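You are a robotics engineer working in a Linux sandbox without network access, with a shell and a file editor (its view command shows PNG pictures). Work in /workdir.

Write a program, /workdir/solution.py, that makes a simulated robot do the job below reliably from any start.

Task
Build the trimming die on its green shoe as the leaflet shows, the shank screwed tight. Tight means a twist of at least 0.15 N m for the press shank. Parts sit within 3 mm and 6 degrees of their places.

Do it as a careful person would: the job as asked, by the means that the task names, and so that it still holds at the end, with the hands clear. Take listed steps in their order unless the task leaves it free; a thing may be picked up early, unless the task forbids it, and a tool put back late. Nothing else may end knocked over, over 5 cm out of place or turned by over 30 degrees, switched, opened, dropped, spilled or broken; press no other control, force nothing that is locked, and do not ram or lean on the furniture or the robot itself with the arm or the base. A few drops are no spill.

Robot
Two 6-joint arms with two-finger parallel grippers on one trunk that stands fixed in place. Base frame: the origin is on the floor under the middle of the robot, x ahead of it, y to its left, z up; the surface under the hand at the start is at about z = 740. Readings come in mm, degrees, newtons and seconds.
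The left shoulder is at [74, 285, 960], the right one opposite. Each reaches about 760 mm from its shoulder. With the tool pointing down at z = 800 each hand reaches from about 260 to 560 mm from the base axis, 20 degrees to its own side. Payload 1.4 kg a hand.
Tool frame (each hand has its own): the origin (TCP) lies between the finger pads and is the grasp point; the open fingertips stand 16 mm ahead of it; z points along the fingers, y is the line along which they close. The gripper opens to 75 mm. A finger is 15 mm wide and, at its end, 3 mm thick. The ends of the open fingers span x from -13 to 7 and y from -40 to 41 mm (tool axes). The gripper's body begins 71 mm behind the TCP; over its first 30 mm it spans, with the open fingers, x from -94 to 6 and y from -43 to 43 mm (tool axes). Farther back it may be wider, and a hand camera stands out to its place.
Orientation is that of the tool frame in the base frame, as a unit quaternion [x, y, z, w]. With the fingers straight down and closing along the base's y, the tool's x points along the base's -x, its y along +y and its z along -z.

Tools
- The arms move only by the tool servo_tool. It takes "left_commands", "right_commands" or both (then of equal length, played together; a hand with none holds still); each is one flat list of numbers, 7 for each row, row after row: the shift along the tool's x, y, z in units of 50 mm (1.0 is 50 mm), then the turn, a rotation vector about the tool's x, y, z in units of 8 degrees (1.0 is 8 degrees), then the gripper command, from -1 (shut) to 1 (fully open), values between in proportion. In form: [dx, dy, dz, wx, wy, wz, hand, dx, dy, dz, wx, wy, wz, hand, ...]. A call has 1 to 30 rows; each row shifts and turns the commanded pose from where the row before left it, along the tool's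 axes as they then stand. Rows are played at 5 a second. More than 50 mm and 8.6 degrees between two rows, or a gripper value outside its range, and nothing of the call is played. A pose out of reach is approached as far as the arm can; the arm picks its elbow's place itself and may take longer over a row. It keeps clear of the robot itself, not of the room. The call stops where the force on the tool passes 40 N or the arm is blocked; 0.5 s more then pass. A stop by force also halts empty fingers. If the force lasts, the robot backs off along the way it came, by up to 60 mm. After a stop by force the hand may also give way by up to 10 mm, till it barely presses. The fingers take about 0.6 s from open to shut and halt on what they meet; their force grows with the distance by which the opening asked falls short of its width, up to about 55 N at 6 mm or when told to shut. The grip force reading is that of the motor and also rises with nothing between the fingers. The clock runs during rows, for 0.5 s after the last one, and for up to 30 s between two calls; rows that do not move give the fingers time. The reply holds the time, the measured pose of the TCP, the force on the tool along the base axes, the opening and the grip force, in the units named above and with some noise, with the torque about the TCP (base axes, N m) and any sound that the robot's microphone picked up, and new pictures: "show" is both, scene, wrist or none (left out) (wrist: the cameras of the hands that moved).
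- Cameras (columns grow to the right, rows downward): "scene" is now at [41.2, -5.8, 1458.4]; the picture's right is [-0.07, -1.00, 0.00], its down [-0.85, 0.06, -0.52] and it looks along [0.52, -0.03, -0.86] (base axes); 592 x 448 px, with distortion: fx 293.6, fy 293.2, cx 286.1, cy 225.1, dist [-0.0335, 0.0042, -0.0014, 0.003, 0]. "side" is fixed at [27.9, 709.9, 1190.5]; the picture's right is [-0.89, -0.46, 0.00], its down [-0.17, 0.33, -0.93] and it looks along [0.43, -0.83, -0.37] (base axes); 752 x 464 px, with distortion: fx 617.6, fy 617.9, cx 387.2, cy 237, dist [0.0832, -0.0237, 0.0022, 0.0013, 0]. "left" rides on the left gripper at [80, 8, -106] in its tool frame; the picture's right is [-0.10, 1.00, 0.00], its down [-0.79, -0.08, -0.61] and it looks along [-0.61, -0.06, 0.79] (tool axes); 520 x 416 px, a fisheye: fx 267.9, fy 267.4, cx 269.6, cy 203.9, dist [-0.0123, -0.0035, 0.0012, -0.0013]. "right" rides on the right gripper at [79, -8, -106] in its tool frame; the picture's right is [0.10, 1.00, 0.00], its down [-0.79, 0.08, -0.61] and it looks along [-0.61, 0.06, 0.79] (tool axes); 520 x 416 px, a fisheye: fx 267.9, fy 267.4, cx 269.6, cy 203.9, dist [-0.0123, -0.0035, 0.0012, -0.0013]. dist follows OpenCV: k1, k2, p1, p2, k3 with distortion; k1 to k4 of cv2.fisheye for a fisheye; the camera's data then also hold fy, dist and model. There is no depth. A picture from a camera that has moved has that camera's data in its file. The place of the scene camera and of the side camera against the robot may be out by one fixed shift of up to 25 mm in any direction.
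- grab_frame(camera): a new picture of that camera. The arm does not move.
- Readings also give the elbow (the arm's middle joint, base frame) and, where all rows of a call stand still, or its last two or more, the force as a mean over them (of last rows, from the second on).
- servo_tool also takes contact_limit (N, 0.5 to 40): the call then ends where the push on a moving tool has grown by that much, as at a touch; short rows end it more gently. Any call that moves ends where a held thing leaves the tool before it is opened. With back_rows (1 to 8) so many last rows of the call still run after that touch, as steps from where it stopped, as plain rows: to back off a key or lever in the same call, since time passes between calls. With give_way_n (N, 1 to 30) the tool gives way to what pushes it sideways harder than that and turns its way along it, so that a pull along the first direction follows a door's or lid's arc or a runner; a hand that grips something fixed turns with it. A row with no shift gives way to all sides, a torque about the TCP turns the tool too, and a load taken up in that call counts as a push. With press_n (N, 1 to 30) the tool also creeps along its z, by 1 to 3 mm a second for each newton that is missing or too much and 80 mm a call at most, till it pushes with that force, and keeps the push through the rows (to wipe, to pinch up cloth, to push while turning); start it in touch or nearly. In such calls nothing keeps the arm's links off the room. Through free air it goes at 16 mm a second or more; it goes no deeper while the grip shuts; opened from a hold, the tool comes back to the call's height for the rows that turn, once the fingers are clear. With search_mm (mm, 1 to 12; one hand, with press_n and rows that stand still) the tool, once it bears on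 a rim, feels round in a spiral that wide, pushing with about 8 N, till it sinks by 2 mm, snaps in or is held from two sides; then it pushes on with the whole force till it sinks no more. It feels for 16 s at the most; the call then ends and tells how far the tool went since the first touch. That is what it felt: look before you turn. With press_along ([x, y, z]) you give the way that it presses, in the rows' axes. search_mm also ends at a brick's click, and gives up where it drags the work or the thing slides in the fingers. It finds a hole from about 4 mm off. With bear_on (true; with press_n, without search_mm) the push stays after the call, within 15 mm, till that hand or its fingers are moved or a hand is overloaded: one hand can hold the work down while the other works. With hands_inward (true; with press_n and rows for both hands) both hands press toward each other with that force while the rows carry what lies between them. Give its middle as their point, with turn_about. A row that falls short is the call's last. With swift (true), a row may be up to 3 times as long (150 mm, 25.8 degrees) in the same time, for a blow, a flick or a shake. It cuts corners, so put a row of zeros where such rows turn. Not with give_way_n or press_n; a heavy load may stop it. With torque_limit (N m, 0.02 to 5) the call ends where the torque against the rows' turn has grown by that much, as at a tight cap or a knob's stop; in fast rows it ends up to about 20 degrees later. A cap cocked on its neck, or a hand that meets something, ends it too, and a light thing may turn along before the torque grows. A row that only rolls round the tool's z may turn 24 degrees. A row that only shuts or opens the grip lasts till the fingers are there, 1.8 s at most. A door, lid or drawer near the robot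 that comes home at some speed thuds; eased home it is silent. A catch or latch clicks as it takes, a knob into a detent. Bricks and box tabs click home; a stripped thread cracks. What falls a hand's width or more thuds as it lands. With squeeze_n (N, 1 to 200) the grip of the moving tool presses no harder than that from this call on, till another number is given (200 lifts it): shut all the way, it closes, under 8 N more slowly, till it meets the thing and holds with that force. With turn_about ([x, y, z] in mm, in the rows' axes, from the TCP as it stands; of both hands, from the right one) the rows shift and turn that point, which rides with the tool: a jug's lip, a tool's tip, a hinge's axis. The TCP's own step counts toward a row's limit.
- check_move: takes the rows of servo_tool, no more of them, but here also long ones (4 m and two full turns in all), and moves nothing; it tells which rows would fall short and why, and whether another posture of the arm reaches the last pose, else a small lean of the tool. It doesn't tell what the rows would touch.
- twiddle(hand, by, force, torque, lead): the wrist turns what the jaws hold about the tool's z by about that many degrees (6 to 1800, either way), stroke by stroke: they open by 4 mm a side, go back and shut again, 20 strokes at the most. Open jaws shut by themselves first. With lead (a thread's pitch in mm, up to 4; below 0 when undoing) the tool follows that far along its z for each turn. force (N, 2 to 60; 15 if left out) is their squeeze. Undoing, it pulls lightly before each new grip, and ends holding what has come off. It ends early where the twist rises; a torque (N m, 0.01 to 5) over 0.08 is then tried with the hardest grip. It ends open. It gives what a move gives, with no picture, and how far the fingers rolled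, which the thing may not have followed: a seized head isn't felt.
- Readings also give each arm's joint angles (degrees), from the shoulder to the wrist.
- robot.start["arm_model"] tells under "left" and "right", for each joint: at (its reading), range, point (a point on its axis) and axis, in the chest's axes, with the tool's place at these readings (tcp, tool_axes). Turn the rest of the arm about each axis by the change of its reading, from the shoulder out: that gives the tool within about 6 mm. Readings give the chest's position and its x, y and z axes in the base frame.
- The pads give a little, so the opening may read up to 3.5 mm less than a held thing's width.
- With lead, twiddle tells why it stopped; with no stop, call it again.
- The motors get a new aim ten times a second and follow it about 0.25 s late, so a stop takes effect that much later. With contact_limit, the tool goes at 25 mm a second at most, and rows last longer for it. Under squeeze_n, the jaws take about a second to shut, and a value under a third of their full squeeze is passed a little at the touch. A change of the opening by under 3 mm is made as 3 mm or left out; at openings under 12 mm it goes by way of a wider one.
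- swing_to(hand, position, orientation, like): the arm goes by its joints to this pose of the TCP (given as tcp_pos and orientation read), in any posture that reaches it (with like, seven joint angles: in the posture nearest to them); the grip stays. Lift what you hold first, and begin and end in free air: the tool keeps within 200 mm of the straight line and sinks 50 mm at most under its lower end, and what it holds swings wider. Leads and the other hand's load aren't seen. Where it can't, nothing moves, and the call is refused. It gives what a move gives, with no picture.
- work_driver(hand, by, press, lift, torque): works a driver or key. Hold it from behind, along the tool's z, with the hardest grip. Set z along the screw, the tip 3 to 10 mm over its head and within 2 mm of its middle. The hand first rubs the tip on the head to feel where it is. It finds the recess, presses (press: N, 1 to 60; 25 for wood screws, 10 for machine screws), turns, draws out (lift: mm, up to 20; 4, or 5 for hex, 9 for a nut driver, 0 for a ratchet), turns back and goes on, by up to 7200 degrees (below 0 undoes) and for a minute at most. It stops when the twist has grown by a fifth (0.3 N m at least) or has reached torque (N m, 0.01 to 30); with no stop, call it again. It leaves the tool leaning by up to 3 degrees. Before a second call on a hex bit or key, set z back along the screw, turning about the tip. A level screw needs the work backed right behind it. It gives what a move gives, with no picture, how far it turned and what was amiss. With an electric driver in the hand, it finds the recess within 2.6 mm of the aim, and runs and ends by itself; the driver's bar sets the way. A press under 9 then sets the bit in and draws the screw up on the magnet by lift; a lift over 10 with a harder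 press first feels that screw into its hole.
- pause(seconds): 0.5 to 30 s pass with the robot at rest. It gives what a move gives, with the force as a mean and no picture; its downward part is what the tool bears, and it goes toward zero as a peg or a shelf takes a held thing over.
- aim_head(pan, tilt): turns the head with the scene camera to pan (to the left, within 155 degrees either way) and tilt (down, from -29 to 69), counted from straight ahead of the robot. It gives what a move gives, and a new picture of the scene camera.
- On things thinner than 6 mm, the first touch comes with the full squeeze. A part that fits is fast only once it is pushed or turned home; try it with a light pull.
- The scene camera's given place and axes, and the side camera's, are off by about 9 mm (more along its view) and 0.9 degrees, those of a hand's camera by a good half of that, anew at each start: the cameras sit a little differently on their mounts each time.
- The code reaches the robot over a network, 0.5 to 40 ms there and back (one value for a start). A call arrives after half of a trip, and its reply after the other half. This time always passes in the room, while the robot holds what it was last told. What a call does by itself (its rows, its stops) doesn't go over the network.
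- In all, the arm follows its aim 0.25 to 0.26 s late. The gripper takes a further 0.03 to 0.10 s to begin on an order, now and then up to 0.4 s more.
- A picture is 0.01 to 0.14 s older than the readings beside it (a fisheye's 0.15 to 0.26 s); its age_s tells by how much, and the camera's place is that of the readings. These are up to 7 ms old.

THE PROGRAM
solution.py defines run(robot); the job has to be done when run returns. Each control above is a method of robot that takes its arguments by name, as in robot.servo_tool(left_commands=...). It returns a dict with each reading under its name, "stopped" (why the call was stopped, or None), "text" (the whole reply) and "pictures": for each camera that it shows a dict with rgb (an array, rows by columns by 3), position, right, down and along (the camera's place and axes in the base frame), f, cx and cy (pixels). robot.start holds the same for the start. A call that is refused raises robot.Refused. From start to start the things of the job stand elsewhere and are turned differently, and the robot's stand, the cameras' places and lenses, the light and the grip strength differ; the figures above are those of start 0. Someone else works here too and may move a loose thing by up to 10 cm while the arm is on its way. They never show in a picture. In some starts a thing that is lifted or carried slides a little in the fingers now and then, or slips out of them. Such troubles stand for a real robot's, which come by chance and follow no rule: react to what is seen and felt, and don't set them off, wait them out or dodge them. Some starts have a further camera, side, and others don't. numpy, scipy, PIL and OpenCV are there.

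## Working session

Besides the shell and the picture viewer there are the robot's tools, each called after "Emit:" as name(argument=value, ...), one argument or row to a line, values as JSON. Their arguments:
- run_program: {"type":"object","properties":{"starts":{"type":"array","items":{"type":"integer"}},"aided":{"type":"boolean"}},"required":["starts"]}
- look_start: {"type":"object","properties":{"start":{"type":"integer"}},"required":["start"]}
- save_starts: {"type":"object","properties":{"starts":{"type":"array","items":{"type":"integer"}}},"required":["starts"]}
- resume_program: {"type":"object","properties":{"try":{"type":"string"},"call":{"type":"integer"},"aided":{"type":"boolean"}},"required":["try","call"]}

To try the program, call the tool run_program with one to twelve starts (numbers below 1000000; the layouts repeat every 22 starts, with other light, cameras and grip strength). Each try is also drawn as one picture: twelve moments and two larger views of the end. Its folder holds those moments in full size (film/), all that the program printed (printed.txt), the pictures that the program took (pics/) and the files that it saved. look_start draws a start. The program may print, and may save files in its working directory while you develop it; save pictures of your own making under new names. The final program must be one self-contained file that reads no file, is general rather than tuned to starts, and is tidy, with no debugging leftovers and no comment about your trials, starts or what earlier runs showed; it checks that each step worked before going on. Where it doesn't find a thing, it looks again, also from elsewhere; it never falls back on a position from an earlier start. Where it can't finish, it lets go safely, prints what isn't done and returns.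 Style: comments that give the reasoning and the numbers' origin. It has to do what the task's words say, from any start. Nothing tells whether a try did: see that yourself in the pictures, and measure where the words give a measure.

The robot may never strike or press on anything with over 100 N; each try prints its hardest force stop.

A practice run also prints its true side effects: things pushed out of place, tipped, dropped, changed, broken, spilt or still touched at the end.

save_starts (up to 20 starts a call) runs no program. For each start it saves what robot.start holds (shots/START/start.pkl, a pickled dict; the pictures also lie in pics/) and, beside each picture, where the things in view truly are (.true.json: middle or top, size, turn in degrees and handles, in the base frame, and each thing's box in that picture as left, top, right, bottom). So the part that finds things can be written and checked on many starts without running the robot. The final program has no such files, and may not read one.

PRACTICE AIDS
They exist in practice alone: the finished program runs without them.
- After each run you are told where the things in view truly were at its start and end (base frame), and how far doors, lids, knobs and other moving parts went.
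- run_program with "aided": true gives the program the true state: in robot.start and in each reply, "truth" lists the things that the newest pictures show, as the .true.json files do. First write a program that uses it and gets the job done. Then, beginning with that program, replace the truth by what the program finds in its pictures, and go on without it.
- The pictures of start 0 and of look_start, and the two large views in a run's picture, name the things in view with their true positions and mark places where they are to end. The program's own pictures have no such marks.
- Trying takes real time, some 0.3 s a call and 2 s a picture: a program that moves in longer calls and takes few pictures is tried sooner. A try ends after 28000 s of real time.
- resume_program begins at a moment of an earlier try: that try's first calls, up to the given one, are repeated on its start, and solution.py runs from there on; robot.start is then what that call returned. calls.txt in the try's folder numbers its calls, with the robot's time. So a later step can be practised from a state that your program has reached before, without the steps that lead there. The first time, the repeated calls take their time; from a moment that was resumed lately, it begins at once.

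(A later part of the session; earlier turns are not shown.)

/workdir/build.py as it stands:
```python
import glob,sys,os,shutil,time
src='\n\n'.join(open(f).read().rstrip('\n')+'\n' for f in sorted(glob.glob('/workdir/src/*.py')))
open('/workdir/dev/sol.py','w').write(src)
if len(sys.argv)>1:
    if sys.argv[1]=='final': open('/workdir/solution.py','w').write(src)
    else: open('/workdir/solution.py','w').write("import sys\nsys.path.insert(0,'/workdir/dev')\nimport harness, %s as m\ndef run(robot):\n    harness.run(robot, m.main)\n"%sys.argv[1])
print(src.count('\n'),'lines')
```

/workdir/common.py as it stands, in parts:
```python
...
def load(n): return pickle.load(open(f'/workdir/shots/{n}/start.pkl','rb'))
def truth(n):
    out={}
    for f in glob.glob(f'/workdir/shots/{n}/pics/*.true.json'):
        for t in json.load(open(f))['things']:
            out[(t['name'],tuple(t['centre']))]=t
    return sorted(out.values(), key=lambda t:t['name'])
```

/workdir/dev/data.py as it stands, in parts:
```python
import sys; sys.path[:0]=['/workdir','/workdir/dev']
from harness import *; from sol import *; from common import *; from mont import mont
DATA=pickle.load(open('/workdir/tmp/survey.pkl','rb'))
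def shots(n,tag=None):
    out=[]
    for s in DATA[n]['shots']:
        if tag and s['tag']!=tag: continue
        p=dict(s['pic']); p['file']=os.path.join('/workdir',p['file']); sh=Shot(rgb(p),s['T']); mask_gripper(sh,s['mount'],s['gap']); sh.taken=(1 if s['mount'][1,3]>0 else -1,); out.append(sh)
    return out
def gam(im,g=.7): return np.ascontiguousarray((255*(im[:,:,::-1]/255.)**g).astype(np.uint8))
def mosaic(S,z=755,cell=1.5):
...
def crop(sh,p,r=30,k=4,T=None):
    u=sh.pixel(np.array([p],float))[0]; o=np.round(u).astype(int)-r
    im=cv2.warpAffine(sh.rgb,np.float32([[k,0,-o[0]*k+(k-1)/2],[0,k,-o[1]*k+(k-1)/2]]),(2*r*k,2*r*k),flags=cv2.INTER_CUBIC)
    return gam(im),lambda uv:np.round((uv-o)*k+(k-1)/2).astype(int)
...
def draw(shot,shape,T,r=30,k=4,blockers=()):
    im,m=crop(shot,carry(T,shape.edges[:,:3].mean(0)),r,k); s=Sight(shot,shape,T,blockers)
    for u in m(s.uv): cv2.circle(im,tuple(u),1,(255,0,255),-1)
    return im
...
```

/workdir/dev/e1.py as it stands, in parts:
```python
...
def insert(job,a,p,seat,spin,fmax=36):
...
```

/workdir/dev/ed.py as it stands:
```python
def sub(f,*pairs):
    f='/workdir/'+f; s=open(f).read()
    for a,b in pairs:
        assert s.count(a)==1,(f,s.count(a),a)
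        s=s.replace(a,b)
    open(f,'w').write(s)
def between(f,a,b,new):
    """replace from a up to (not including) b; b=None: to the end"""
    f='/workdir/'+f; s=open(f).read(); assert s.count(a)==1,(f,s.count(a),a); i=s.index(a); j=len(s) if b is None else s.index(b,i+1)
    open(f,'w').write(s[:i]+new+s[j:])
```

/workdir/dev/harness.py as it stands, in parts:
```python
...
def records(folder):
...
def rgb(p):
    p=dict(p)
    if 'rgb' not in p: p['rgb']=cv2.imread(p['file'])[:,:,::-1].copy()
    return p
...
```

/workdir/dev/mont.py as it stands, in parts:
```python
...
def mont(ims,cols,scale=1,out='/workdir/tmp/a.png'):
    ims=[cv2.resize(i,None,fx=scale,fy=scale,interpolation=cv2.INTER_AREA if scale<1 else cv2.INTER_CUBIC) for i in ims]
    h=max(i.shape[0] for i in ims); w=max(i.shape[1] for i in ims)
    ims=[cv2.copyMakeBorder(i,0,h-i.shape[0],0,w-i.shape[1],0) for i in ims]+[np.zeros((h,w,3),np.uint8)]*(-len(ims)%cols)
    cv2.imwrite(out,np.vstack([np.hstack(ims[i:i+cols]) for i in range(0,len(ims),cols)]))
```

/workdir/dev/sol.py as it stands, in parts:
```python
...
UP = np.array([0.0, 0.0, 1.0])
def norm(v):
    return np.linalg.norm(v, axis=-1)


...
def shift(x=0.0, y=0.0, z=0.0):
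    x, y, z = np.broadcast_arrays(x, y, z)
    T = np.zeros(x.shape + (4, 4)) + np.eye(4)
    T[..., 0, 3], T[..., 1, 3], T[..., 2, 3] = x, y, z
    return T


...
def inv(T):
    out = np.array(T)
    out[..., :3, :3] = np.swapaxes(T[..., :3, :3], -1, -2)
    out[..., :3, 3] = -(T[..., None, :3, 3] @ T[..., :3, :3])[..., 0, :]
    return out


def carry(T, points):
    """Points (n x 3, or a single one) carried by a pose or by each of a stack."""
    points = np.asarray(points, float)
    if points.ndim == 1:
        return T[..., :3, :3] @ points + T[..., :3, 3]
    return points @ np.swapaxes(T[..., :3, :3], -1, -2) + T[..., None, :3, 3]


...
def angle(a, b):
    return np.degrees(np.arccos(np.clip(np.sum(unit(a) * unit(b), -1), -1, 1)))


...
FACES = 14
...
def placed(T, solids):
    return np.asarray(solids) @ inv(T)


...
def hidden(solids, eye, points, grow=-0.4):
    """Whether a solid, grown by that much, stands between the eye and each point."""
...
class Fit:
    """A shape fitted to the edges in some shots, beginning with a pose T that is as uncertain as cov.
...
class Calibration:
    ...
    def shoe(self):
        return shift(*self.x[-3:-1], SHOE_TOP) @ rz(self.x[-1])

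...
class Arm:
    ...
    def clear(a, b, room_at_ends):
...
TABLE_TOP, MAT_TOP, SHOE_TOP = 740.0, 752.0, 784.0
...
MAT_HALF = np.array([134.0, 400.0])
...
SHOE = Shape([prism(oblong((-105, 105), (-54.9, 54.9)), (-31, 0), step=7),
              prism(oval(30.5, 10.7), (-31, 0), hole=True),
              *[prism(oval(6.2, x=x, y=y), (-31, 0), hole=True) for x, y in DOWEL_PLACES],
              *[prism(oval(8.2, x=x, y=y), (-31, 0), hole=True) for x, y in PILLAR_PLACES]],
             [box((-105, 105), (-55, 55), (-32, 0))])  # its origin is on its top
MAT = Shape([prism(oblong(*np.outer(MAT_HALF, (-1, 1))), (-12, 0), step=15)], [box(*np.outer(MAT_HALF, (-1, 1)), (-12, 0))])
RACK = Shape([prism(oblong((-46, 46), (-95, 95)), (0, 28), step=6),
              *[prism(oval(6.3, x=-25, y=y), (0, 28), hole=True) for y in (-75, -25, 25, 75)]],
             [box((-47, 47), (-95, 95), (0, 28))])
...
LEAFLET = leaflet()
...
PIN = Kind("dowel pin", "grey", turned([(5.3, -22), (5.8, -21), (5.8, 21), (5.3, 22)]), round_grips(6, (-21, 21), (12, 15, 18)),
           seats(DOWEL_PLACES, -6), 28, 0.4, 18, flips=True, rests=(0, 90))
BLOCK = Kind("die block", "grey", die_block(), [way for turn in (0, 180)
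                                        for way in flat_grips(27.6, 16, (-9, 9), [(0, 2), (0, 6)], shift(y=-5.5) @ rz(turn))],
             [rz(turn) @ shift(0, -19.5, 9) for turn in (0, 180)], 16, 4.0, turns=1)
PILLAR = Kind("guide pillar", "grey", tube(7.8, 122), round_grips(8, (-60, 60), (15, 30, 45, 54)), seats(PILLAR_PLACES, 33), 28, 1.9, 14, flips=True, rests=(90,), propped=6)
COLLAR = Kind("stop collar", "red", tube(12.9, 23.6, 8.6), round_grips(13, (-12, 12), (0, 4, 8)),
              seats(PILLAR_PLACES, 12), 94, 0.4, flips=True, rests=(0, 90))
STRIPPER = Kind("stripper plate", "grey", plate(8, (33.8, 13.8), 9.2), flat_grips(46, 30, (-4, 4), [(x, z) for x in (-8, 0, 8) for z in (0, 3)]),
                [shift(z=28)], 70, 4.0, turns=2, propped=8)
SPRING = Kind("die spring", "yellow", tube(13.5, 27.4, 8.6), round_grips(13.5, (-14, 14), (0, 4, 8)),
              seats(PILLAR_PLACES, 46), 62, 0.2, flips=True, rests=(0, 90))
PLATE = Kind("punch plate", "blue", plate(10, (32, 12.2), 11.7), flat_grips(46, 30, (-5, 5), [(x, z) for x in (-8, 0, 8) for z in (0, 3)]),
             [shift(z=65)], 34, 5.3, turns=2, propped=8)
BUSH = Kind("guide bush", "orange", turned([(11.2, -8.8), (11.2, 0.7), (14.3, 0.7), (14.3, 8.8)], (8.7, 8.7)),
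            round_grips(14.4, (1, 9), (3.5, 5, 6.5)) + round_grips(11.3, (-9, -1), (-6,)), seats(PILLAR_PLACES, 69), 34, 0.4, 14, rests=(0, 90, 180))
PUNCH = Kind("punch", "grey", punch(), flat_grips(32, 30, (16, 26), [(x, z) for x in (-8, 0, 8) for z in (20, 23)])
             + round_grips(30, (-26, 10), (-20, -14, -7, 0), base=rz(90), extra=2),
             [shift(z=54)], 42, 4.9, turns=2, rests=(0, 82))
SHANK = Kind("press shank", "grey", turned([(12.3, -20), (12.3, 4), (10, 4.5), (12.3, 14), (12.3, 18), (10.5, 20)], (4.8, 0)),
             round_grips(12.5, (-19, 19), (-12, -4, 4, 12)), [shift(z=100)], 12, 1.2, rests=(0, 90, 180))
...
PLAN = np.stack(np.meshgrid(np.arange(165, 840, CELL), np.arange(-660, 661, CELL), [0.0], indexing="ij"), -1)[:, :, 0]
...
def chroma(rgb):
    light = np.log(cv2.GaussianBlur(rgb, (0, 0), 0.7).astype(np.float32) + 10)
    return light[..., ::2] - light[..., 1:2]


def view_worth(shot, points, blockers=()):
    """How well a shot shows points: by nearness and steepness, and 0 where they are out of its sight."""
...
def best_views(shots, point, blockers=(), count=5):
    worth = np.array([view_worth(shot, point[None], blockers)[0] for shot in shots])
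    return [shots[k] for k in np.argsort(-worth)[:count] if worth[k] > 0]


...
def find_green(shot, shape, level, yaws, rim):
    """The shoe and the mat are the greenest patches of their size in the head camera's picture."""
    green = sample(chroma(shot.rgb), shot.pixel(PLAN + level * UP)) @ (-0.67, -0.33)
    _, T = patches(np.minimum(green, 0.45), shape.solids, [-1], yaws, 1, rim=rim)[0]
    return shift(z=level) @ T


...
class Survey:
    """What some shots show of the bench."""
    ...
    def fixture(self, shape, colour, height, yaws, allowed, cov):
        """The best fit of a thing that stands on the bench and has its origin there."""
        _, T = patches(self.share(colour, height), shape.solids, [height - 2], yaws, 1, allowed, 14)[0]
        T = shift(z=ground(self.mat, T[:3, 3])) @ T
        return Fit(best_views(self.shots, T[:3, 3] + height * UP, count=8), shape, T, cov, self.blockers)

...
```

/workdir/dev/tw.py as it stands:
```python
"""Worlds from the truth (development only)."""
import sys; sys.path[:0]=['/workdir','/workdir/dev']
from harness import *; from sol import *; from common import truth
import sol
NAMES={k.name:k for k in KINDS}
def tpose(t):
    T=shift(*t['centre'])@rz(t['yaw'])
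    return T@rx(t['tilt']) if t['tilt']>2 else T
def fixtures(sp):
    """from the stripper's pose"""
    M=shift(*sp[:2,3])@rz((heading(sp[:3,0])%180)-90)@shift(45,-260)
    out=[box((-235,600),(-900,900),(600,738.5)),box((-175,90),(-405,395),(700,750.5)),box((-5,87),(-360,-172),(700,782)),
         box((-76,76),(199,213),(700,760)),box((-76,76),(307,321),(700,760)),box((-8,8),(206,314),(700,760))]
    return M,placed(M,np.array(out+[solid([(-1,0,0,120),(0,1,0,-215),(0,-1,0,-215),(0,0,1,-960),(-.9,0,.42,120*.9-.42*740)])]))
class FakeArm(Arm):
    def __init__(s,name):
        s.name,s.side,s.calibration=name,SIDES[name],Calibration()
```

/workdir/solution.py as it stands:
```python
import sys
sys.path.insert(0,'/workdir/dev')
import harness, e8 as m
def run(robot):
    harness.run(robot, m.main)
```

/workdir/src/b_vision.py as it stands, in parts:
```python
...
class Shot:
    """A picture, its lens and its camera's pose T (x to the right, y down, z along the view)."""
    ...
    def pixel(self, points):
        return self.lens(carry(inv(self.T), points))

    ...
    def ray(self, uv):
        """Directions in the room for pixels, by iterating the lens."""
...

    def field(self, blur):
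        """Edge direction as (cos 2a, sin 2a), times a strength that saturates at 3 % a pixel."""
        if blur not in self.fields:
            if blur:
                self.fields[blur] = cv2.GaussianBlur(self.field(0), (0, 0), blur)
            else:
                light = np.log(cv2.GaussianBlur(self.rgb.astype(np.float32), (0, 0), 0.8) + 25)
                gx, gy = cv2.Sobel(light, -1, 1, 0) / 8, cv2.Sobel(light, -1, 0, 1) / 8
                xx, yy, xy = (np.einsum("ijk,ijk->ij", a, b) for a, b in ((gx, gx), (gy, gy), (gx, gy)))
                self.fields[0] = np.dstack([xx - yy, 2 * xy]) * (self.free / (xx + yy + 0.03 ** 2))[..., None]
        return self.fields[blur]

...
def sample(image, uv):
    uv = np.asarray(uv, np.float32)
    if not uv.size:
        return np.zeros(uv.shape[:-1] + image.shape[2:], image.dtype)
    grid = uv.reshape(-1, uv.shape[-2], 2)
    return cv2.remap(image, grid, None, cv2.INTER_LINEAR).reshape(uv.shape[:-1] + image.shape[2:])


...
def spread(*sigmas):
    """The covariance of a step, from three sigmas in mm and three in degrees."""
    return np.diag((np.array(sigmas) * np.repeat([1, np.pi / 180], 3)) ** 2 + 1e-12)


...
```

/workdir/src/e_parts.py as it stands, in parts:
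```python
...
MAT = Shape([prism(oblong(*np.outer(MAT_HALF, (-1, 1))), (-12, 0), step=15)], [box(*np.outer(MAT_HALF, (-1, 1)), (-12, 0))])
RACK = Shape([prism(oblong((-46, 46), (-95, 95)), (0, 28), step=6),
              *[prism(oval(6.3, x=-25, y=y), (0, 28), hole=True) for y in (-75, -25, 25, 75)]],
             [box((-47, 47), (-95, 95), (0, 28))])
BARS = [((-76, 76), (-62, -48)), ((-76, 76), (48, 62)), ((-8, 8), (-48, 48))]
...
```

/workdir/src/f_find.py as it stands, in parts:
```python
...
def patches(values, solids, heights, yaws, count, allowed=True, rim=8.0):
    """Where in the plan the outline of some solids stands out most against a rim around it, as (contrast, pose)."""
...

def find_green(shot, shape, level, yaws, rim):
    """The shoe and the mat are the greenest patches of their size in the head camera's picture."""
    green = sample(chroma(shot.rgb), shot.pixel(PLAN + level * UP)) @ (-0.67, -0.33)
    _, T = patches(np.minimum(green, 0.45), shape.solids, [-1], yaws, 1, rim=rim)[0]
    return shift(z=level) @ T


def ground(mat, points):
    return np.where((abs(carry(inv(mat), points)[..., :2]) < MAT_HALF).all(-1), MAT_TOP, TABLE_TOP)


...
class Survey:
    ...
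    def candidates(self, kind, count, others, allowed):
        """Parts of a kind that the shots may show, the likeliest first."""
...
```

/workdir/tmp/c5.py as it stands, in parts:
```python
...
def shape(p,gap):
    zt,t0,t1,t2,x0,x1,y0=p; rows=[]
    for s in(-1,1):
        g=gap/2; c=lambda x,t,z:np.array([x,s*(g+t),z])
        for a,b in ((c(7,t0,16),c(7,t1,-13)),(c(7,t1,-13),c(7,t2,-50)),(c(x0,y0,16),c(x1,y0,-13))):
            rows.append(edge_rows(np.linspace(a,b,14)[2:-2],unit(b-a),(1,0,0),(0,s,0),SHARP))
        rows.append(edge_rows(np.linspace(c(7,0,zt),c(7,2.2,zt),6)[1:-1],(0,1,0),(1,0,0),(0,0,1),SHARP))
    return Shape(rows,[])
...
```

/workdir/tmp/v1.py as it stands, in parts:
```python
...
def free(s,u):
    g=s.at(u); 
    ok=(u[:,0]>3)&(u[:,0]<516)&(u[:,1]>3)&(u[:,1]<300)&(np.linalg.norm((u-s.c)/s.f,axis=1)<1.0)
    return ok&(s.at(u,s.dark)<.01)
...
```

```bash
cd /workdir && python3 - <<'E'
import sys; sys.path.insert(0,'/workdir/dev')
from ed import *
sub('dev/data.py',("(1 if s['mount'][1,3]>0 else -1,)","(1 if 'left' in p['file'] else -1,)"),("def gam(","""def scene(n):
    folder='/workdir/'+DATA[n]['shots'][0]['pic']['file'].split('/pics')[0]
    return Shot(rgb([r['pictures']['scene'] for _,_,r in records(folder)[1:] if 'scene' in r['pictures']][0]))
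def gam("""))
E
cat > tmp/d1.py <<'E'
import sys; sys.path[:0]=['/workdir/dev']
from tw import *; from data import *; from ck import deg; from tr import fmt
E
cat > tmp/d1.py <<'E'
import sys; sys.path[:0]=['/workdir/dev']
from tw import *; from data import *; from ck import deg
fmt=lambda v,n=0:'['+' '.join('%.*f'%(n,x) for x in np.ravel(v))+']'
def setup(n,verbose=False):
    S=shots(n); sc=scene(n); shoe=DATA[n]['shoe']; bl=placed(shoe,SHOE.solids)
    f0=Fit([sc],SHOE,find_green(sc,SHOE,SHOE_TOP,np.arange(0,180,6),20),spread(9,9,3,1,1,5))
    T=find_green(sc,MAT,MAT_TOP,np.arange(-24,25,3),30); f=Fit(S[::2],MAT,T,spread(14,14,.1,.01,.01,2),bl); mat=f.T
    spots=carry(mat,[(x,y,0) for x in range(-120,121,12) for y in range(-390,391,12)]); greens={}
    for side in(1,-1): greens[side]=np.median(np.vstack([sample(chroma(s.rgb),s.pixel(spots[view_worth(s,spots,bl)>0])) for s in S if s.taken[0]==side]),0)
    sv=Survey(S,mat,greens,bl); L=carry(inv(mat),PLAN)
    l=sv.fixture(LEAFLET,'grey',18,np.arange(-20,21,4),(L[...,0]>120),spread(14,14,.1,.01,1,4))
    on=(abs(L[...,:2])<MAT_HALF-30).all(-1)
    r=sv.fixture(RACK,'wood',28,np.arange(-90,270,10),on,spread(4,4,.5,.01,.01,5))
    if verbose: print(n,'shoe %.2f'%f0.score,fmt(f0.T[:2,3]-shoe[:2,3]),'mat %.2f'%f.score,fmt(deg(inv(T)@mat)[[0,1,5]]),'leaf %.2f'%l.score,fmt(deg(inv(mat)@l.T)[[0,1,4,5]]),'rack %.2f'%r.score,fmt(deg(inv(mat)@r.T)[[0,1,2,5]]),flush=True)
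    bl=np.concatenate([bl,placed(l.T,LEAFLET.solids),placed(r.T,RACK.solids)])
    return Survey(S,mat,greens,bl),L
if __name__=='__main__':
    for n in map(int,sys.argv[1:]): t0=time.time(); setup(n,True)
    print(time.time()-t0)
E
cat > par.sh <<'E'
#!/bin/bash
# par.sh script n...: runs the script on halves of the arguments
s=$1; shift; a=("$@"); [ $# = 0 ] && a=($(seq 0 21)); h=$(( (${#a[@]}+1)/2 ))
python3 $s "${a[@]:0:h}" > tmp/o1.txt 2>&1 & python3 $s "${a[@]:h}" > tmp/o2.txt 2>&1; wait; cat tmp/o1.txt tmp/o2.txt
E
chmod +x par.sh; ./par.sh tmp/d1.py
```

```text
0 shoe 0.64 [-17 23] mat 0.56 [15 -23 -0] leaf 0.65 [183 21 1 -7] rack 0.32 [82 -265 -5 -0]
1 shoe 0.75 [-12 20] mat 0.48 [7 -24 -1] leaf 0.60 [209 -9 0 8] rack 0.33 [82 -264 -6 0]
2 shoe 0.67 [0 -4] mat 0.50 [-5 5 0] leaf 0.59 [181 -20 1 -2] rack 0.35 [82 -265 -5 0]
3 shoe 0.71 [18 20] mat 0.57 [-21 -22 -0] leaf 0.59 [197 15 0 -3] rack 0.33 [81 -266 -5 1]
4 shoe 0.77 [13 -3] mat 0.53 [-17 4 -0] leaf 0.63 [177 -14 0 2] rack 0.39 [82 -266 -5 -0]
5 shoe 0.76 [1 -12] mat 0.49 [1 7 0] leaf 0.37 [189 25 -3 2] rack 0.16 [71 -267 -2 -5]
6 shoe 0.58 [-1 -4] mat 0.55 [4 -8 -0] leaf 0.58 [171 -17 0 -3] rack 0.37 [82 -265 -5 0]
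7 shoe 0.72 [26 9] mat 0.52 [-32 -16 0] leaf 0.41 [191 42 1 -4] rack 0.38 [81 -265 -5 -0]
8 shoe 0.72 [-0 23] mat 0.51 [1 -26 -0] leaf 0.49 [173 -16 -3 4] rack 0.34 [82 -266 -6 0]
9 shoe 0.81 [17 -4] mat 0.51 [-35 2 -3] leaf 0.62 [179 -12 1 1] rack 0.36 [82 -265 -5 0]
10 shoe 0.68 [3 5] mat 0.54 [-1 2 -0] leaf 0.49 [174 25 2 2] rack 0.38 [82 -265 -5 0]
3.6817166805267334
11 shoe 0.72 [35 -12] mat 0.56 [-38 11 -0] leaf 0.45 [187 43 -2 6] rack 0.41 [82 -264 -5 0]
12 shoe 0.78 [-4 31] mat 0.43 [6 -32 -0] leaf 0.42 [200 -17 1 1] rack 0.21 [65 -273 -1 -1]
13 shoe 0.74 [-11 13] mat 0.51 [10 -15 -0] leaf 0.58 [193 9 0 5] rack 0.41 [80 -265 -4 0]
14 shoe 0.66 [1 1] mat 0.56 [2 3 1] leaf 0.72 [197 -35 1 -2] rack 0.39 [82 -266 -5 0]
15 shoe 0.77 [7 20] mat 0.53 [-5 -22 0] leaf 0.49 [155 19 3 -1] rack 0.36 [82 -265 -5 -0]
16 shoe 0.71 [-9 -2] mat 0.51 [14 2 -0] leaf 0.41 [170 60 -3 1] rack 0.34 [82 -265 -5 0]
17 shoe 0.77 [14 -13] mat 0.50 [-18 13 0] leaf 0.34 [198 65 -1 -3] rack 0.42 [81 -266 -5 -0]
18 shoe 0.74 [13 19] mat 0.51 [-18 -23 -0] leaf 0.41 [186 -19 -2 5] rack 0.38 [82 -265 -5 0]
19 shoe 0.75 [19 -12] mat 0.44 [-28 -10 -0] leaf 0.54 [185 -63 0 3] rack 0.41 [82 -304 -5 0]
20 shoe 0.30 [-4 -51] mat 0.52 [2 -13 0] leaf 0.54 [184 5 0 -3] rack 0.43 [82 -265 -4 0]
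21 shoe 0.70 [4 -18] mat 0.52 [-9 13 -0] leaf 0.36 [195 52 1 0] rack 0.32 [80 -265 -4 1]
3.627145767211914
```

```bash
cd /workdir && python3 - <<'E'
import sys; sys.path.insert(0,'/workdir/dev')
from ed import *
sub('src/e_parts.py',('(-95, 95)), (0, 28), step=6)','(-95, 95)), (0, 22), step=6)'),('y=y), (0, 28), hole','y=y), (0, 22), hole'),('(-95, 95), (0, 28))])','(-95, 95), (0, 22))])'))
sub('src/f_find.py',('np.minimum(green, 0.45)','green'))
sub('tmp/d1.py',("T=find_green(sc,MAT,MAT_TOP,np.arange(-24,25,3),30);","T=find_green(sc,MAT,MAT_TOP,np.arange(-24,25,3),30); T=shift(*(shoe-f0.T)[:2,3])@T;"),('spread(14,14,.1,.01,.01,2)','spread(9,9,.1,.01,.01,2)'),
("'grey',18,","'grey',6,"),('spread(14,14,.1,.01,1,4)','spread(10,30,.1,.01,.5,3)'),("'wood',28","'wood',22"))
E
python3 build.py; ./par.sh tmp/d1.py
```

```text
1576 lines
0 shoe 0.64 [-17 23] mat 0.56 [-2 0 -0] leaf 0.65 [183 21 1 -7] rack 0.59 [82 -265 0 -0]
1 shoe 0.75 [-12 20] mat 0.48 [-4 -3 -1] leaf 0.64 [209 -10 1 8] rack 0.63 [82 -265 0 0]
2 shoe 0.67 [0 -4] mat 0.50 [-4 1 0] leaf 0.65 [181 -21 0 -2] rack 0.62 [82 -265 1 0]
3 shoe 0.71 [18 20] mat 0.58 [-3 -3 -0] leaf 0.66 [198 14 0 -3] rack 0.64 [82 -266 0 0]
4 shoe 0.77 [13 -3] mat 0.53 [-4 0 -0] leaf 0.64 [176 -12 0 1] rack 0.60 [82 -265 1 -0]
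5 shoe 0.76 [1 -12] mat 0.53 [2 -5 -0] leaf 0.60 [190 1 0 2] rack 0.65 [82 -265 -0 -0]
6 shoe 0.58 [-1 -4] mat 0.53 [3 -11 -0] leaf 0.55 [171 -18 0 -3] rack 0.65 [82 -266 0 0]
7 shoe 0.72 [26 9] mat 0.54 [-5 -7 0] leaf 0.56 [189 19 1 -4] rack 0.64 [81 -265 0 -0]
8 shoe 0.72 [-0 23] mat 0.51 [1 -2 -0] leaf 0.56 [175 -42 1 5] rack 0.63 [82 -265 -0 0]
9 shoe 0.81 [17 -4] mat 0.52 [-18 -2 -3] leaf 0.62 [178 -12 1 1] rack 0.61 [81 -266 1 0]
10 shoe 0.68 [3 5] mat 0.54 [2 8 -0] leaf 0.60 [174 17 0 2] rack 0.66 [82 -266 0 0]
3.5919992923736572
11 shoe 0.72 [35 -12] mat 0.58 [-2 -1 -0] leaf 0.51 [189 19 1 6] rack 0.64 [82 -264 1 0]
12 shoe 0.78 [-4 31] mat 0.50 [2 -8 -0] leaf 0.59 [201 -31 0 0] rack 0.64 [82 -265 0 0]
13 shoe 0.74 [-11 13] mat 0.52 [-1 -3 0] leaf 0.59 [193 8 0 5] rack 0.65 [81 -265 1 0]
14 shoe 0.66 [1 1] mat 0.56 [3 4 1] leaf 0.74 [197 -35 1 -2] rack 0.66 [82 -266 0 0]
15 shoe 0.77 [7 20] mat 0.53 [2 -2 0] leaf 0.59 [160 19 0 -1] rack 0.62 [82 -266 1 -0]
16 shoe 0.71 [-9 -2] mat 0.51 [5 -0 -0] leaf 0.59 [171 6 1 1] rack 0.63 [82 -265 0 0]
17 shoe 0.77 [14 -13] mat 0.50 [-4 -0 0] leaf 0.52 [196 21 0 -3] rack 0.64 [81 -266 1 -0]
18 shoe 0.74 [13 19] mat 0.52 [-5 -3 -0] leaf 0.60 [187 -43 0 5] rack 0.66 [82 -265 1 0]
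19 shoe 0.75 [19 -12] mat 0.44 [-9 -2 -0] leaf 0.57 [185 -83 0 3] rack 0.67 [82 -324 0 -0]
20 shoe 0.30 [-4 -51] mat 0.43 [-1 12 0] leaf 0.53 [184 -72 0 -3] rack 0.63 [82 -340 1 0]
21 shoe 0.70 [4 -18] mat 0.53 [-5 -4 -0] leaf 0.57 [195 38 1 1] rack 0.62 [82 -266 0 0]
3.739478349685669
```

```bash
cd /workdir && python3 - <<'E'
import sys; sys.path[:0]=['/workdir/dev']
from data import *
ims=[]
for n in (19,20):
    sc=scene(n); g=sample(chroma(sc.rgb),sc.pixel(PLAN+770*UP))@(-.67,-.33)
    ims+=[gam(sample(sc.rgb,sc.pixel(PLAN+770*UP))[::-1,::-1],1),cv2.applyColorMap(np.clip(g[::-1,::-1]*350+100,0,255).astype(np.uint8),cv2.COLORMAP_JET)]
mont(ims,2,1.3)
E
```

```text
(no output)
```

View /workdir/tmp/a.png

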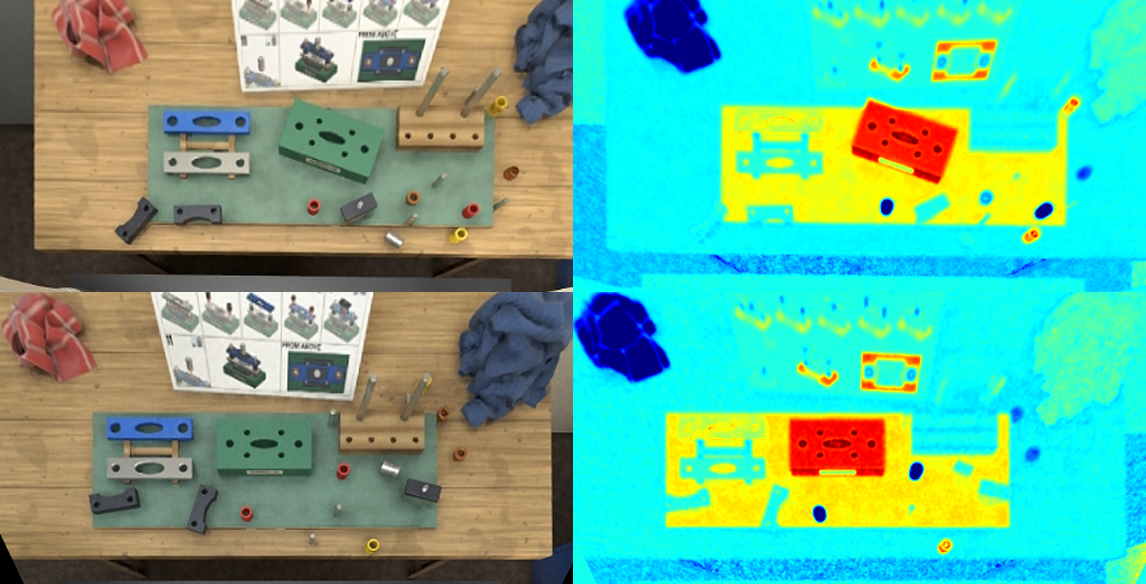

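```bash
cd /workdir && python3 - <<'E'
import sys; sys.path.insert(0,'/workdir/dev')
from ed import *
between('src/f_find.py','def find_green','def ground','''def find_green(shot, shape, level, yaws, percentiles):
    """In the head camera's picture the shoe is the greenest 3 % of the plan, and the mat the next 20 %."""
    green = sample(chroma(shot.rgb), shot.pixel(PLAN + level * UP)) @ (-0.67, -0.33)
    _, T = patches(np.clip(green, *np.percentile(green, percentiles)), shape.solids, [-1], yaws, 1, rim=20)[0]
    return shift(z=level) @ T


''')
sub('tmp/d1.py',('6),20)','6),(88,99))'),('3),30)','3),(55,85))'))
E
python3 build.py; cat > tmp/d2.py <<'E'
import sys; sys.path[:0]=['/workdir/tmp']
from d1 import *
for n in map(int,sys.argv[1:]):
    t0=time.time(); sv,L=setup(n,True); tr=truth(n); allowed=L[...,0]>-134-85; others=np.zeros((0,FACES,4)); res={}
    for kind in (PLATE,STRIPPER,COLLAR,SPRING,BUSH,PUNCH,BLOCK,SHANK,PILLAR,PIN):
        cnt=len(kind.seats); F=sv.candidates(kind,cnt,others,allowed)
        tt=[(np.array(t['centre']),t['tilt']) for t in tr if t['name']==kind.name]
        if kind is PUNCH: tt=[(np.r_[PUNCH_AT[n],np.nan],-1)]
        if kind is SHANK: tt=[(np.r_[SHANK_AT[n],np.nan],90)]
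        if kind is PLATE: tt=[(carry(sv.mat,(86,260,13)),0)]
        line=''; got=[]; worst=None
        for f in F:
            if any(norm(f.T[:3,3]-g.T[:3,3])<14 for g in got): continue
            d=[norm(np.nan_to_num(f.T[:3,3]-t[0])) for t in tt]; k=np.argmin(d) if d else 0; ok=bool(d) and d[k]<(20 if kind in(PUNCH,SHANK) else 6)
            if len(got)<cnt:
                got.append(f); tl=angle(f.T[:3,2],UP); bad=not ok or (tt[k][1]>=0 and min(abs(tl-tt[k][1]),abs(180-tl-tt[k][1]) if kind.flips else 99)>5)
                line+=' %.2f/%.2f'%(f.score,f.contrast)+('!!(%s t%.0f d%.0f/%s)'%(fmt(f.T[:3,3]),tl,d[k] if d else -1,tt[k][1] if d else '') if bad else '')
            elif worst is None: worst=f; line+=' | %.2f/%.2f%s'%(f.score,f.contrast,'+' if ok else '')
        res[kind.name]=[(f.T,f.score,f.contrast) for f in got]
        others=np.concatenate([others]+[placed(f.T,kind.shape.solids) for f in got]); print('   %2d %-14s'%(n,kind.name),line,'MISSING' if len(got)<cnt else '')
    print('   time %.0f'%(time.time()-t0),flush=True); pickle.dump((res,sv.mat,sv.blockers),open('/workdir/tmp/det%d.pkl'%n,'wb'))
E
./par.sh tmp/d2.py 19 20
```

```text
1576 lines
19 shoe 0.77 [19 -12] mat 0.55 [-7 -1 -0] leaf 0.57 [185 -23 0 3] rack 0.67 [82 -265 0 -0]
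   19 punch plate     0.76/0.76 | 0.35/0.38 
   19 stripper plate  0.75/0.77 | 0.19/0.50 
   19 stop collar     0.76/0.69 0.74/0.71 | 0.16/0.42 
   19 die spring      0.71/0.65 0.65/0.57 | 0.13/0.12 
   19 guide bush      0.68/0.50 0.49/0.66 | 0.22/0.24 
   19 punch           0.62/0.66 | 0.21/0.49 
   19 die block       0.69/0.83 0.66/0.64 | 0.23/0.61 
   19 press shank     0.33/0.72 | 0.29/0.69 
   19 guide pillar    0.67/0.72!!([633 -194 748] t90 d144/0) 0.65/0.76!!([630 -138 750] t91 d183/0) | 0.65/0.73 
   19 dowel pin       0.47/0.80 0.44/0.69!!([635 -266 745] t90 d149/0) 0.41/0.69!!([619 93 748] t89 d477/0) 0.38/0.75!!([310 -272 774] t9 d3/0) | 0.44/0.58+ 
   time 11
20 shoe 0.78 [-8 11] mat 0.52 [-6 0 0] leaf 0.53 [184 2 0 -3] rack 0.63 [82 -266 1 0]
   20 punch plate     0.78/0.74 | 0.37/0.38 
   20 stripper plate  0.74/0.78 | 0.19/0.47 
   20 stop collar     0.80/0.71 0.76/0.69 | 0.25/0.45 
   20 die spring      0.71/0.78 0.62/0.76 
   20 guide bush      0.59/0.84 0.50/0.79 | 0.22/0.34 
   20 punch           0.53/0.64 | 0.21/0.46 
   20 die block       0.67/0.84 0.69/0.69 | 0.18/0.58 
   20 press shank     0.23/0.84 | 0.24/0.69 
   20 guide pillar    0.69/0.73!!([637 192 749] t89 d385/0) 0.64/0.73!!([621 -106 748] t91 d125/0) | 0.63/0.71 
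   20 dowel pin       0.49/0.83 0.46/0.80 0.43/0.75 0.35/0.64!!([632 120 746] t90 d250/0) | 0.28/0.72 
   time 11
```

```bash
cd /workdir && python3 - <<'E'
import sys; sys.path.insert(0,'/workdir/dev')
from ed import *
sub('src/b_vision.py',('''    def field(self, blur):''','''    def ignore(self, solids):
        """Takes what shows some solids, or anything in front of them, out of the shot."""
        rows, columns = self.free.shape
        uv = np.stack(np.meshgrid(np.arange(1.5, columns, 4), np.arange(1.5, rows, 4)), -1)
        eye = self.T[:3, 3]
        covered = hidden(solids, eye, eye + 1500 * self.ray(uv.reshape(-1, 2)), grow=4).reshape(uv.shape[:2])
        self.free[cv2.resize(covered.astype(np.float32), (columns, rows)) > 0.2] = 0
        self.fields.clear()

    def field(self, blur):'''))
sub('tmp/d1.py',("    return Survey(","    for s in S: s.ignore(placed(l.T,LEAFLET.solids))\n    return Survey("))
E
python3 build.py; ./par.sh tmp/d2.py > tmp/o3.txt; grep -E '!!|MISS|\+ $|Err' tmp/o3.txt | cut -c1-220; grep shank tmp/o3.txt | cut -c20-50 | tr '\n' ' '
```

```text
1585 lines
    1 guide bush      0.71/0.44!!([340 -131 762] t6 d1/0) 0.64/0.56 | 0.22/0.23 
    3 die block       0.71/0.91 0.41/0.65!!([350 534 756] t10 d4/28) | 0.24/0.39 
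    4 press shank     0.22/0.78!!([245 63 768] t96 d7/90) | 0.18/0.48 
    5 dowel pin       0.65/0.83 0.49/0.78 0.50/0.69 0.22/0.50!!([629 -426 762] t3 d199/0) | 0.19/0.50 
    7 guide bush      0.76/0.47 0.33/0.79!!([321 -342 750] t1 d5/65) | 0.19/0.24 
    9 press shank     0.30/0.73!!([449 -432 760] t68 d4/90) | 0.15/0.44 
   10 dowel pin       0.49/0.81 0.46/0.80 0.49/0.66 0.21/0.53!!([357 -596 745] t90 d482/0) | 0.18/0.57 
   15 guide pillar    0.42/0.79 0.45/0.47!!([451 606 748] t89 d899/0) | 0.14/0.71 
   15 dowel pin       0.58/0.82 0.50/0.82 0.48/0.64 0.24/0.70!!([571 -494 753] t110 d9/90) | 0.20/0.56 
   18 dowel pin       0.54/0.62 0.45/0.83 0.42/0.69 0.25/0.72!!([272 -160 744] t85 d2/90) | 0.34/0.47 
   19 dowel pin       0.47/0.80 0.38/0.75!!([310 -272 774] t9 d3/0) 0.43/0.58 0.38/0.70 | 0.21/0.48 
   21 dowel pin       0.58/0.72!!([681 -219 763] t2 d249/0) 0.52/0.78 0.46/0.76 0.29/0.80!!([330 -207 744] t97 d2/90) | 0.20/0.48 
   0.25/0.54 | 0.17/0.36     0.29/0.85 | 0.20/0.45     0.20/0.73 | 0.17/0.46     0.32/0.86 | 0.18/0.41     0.22/0.78!!([245 63 768] t96    0.27/0.72 | 0.15/0.46     0.31/0.86 | 0.19/0.39     0.28/0.85 | 0.23/0.39     0.23/0.76 | 0.19/0.47     0.30/0.73!!([449 -432 760] t    0.26/0.85 | 0.15/0.49     0.23/0.66 | 0.26/0.39     0.34/0.75 | 0.19/0.45     0.32/0.72 | 0.20/0.46     0.33/0.75 | 0.16/0.44     0.18/0.69 | 0.20/0.55     0.30/0.78 | 0.22/0.39     0.27/0.67 | 0.15/0.63     0.28/0.76 | 0.25/0.39     0.33/0.72 | 0.15/0.55     0.23/0.84 | 0.18/0.41     0.27/0.82 | 0.14/0.49  
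```

```bash
cd /workdir && cat > tmp/d3.py <<'E'
import sys; sys.path[:0]=['/workdir/tmp']
from d1 import *
ims=[]
for n,kind,i in ((2,SHANK,0),(9,SHANK,0),(11,SHANK,0),(15,PIN,3),(18,PIN,3)):
    res,mat,bl=pickle.load(open('/workdir/tmp/det%d.pkl'%n,'rb')); S=shots(n); T=res[kind.name][i][0]
    V=best_views(S,T[:3,3],bl,4); ims+=[crop(s,T[:3,3],28,5)[0] for s in V]+[draw(V[0],kind.shape,T,28,5)]
mont(ims,5,.9)
E
python3 tmp/d3.py
```

```text
(no output)
```

View /workdir/tmp/a.png

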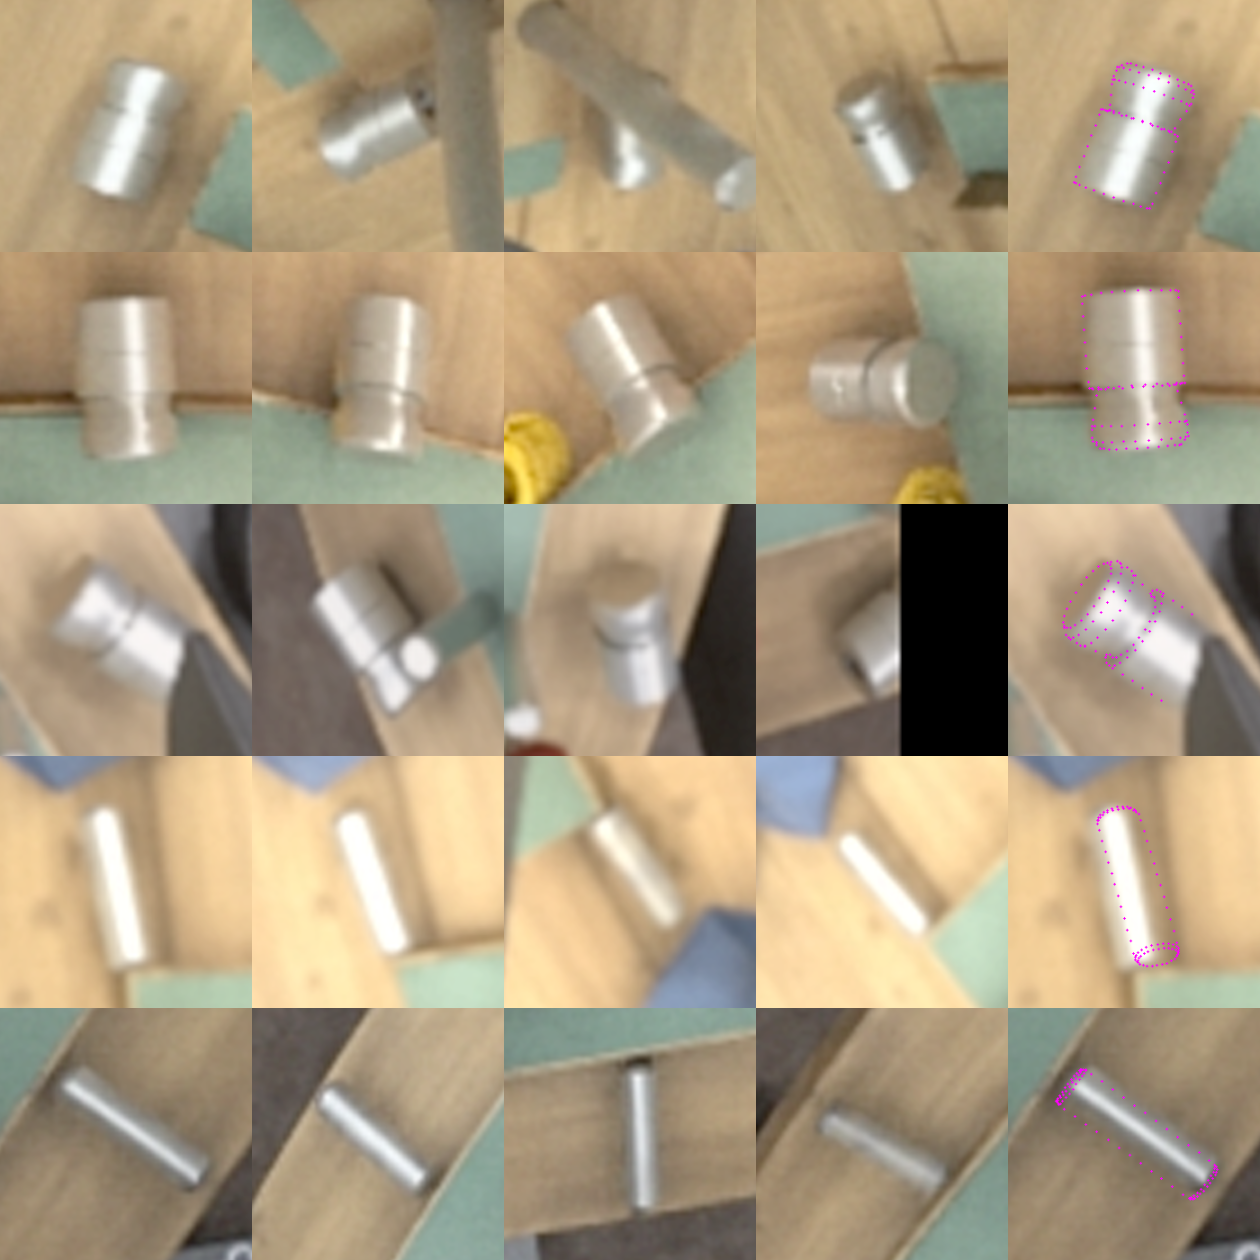

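```bash
cd /workdir && cat > tmp/d4.py <<'E'
import sys; sys.path[:0]=['/workdir/tmp']
from d1 import *
for n in range(22): print(n,[(t['name'].split()[1],t['tilt'],t['foot_top_z'][0]) for t in truth(n) if t['tilt']>2 and t['tilt'] not in(90,180) or t['tilt']==90 and 'bush' in t['name']],end='; ')
ims=[]
for n,kind in ((5,PIN),(10,PIN),(15,PILLAR)):
    res,mat,bl=pickle.load(open('/workdir/tmp/det%d.pkl'%n,'rb')); S=shots(n)
    for t in truth(n):
        if t['name']==kind.name and min(norm(T[:3,3]-t['centre']) for T,_,_ in res[kind.name])>8:
            p=np.array(t['centre']); print('\n',n,p,carry(inv(mat),p)); V=best_views(S,p+15*UP,bl,6); ims+=[crop(s,p+15*UP,35,3)[0] for s in V]; print([round(view_worth(s,p[None]+20*UP,bl)[0],2) for s in V])
mont(ims,6,1)
E
python3 tmp/d4.py
```

```text
0 [('block', 13, 740.0)]; 1 []; 2 [('block', 9, 740.0)]; 3 [('block', 28, 740.0)]; 4 [('block', 35, 740.0), ('bush', 8, 739.0)]; 5 [('bush', 8, 739.0)]; 6 [('block', 15, 740.0), ('bush', 90, 734.0)]; 7 [('block', 16, 740.0), ('bush', 65, 733.0)]; 8 [('block', 12, 740.0), ('bush', 65, 731.0)]; 9 [('block', 13, 740.0)]; 10 []; 11 []; 12 [('block', 13, 740.0)]; 13 []; 14 [('block', 13, 740.0)]; 15 [('block', 39, 740.0)]; 16 []; 17 [('block', 14, 740.0)]; 18 []; 19 [('block', 10, 740.0)]; 20 [('bush', 8, 739.0)]; 21 [('block', 15, 740.0), ('block', 12, 740.0)]; 
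 5 [ 689. -156.  762.] [ 200.19 -286.01   10.3 ]
[np.float64(0.38), np.float64(0.28), np.float64(0.0), np.float64(0.17), np.float64(0.12), np.float64(0.1)]

 10 [ 620. -192.  762.] [ 180.89 -271.97   10.3 ]
[np.float64(0.46), np.float64(0.45), np.float64(0.4), np.float64(0.26), np.float64(0.0), np.float64(0.14)]

 15 [ 546. -385.  819.] [ 106.5  -314.32   67.26]
[np.float64(0.65), np.float64(0.29), np.float64(0.12), np.float64(0.08), np.float64(0.04), np.float64(0.03)]
```

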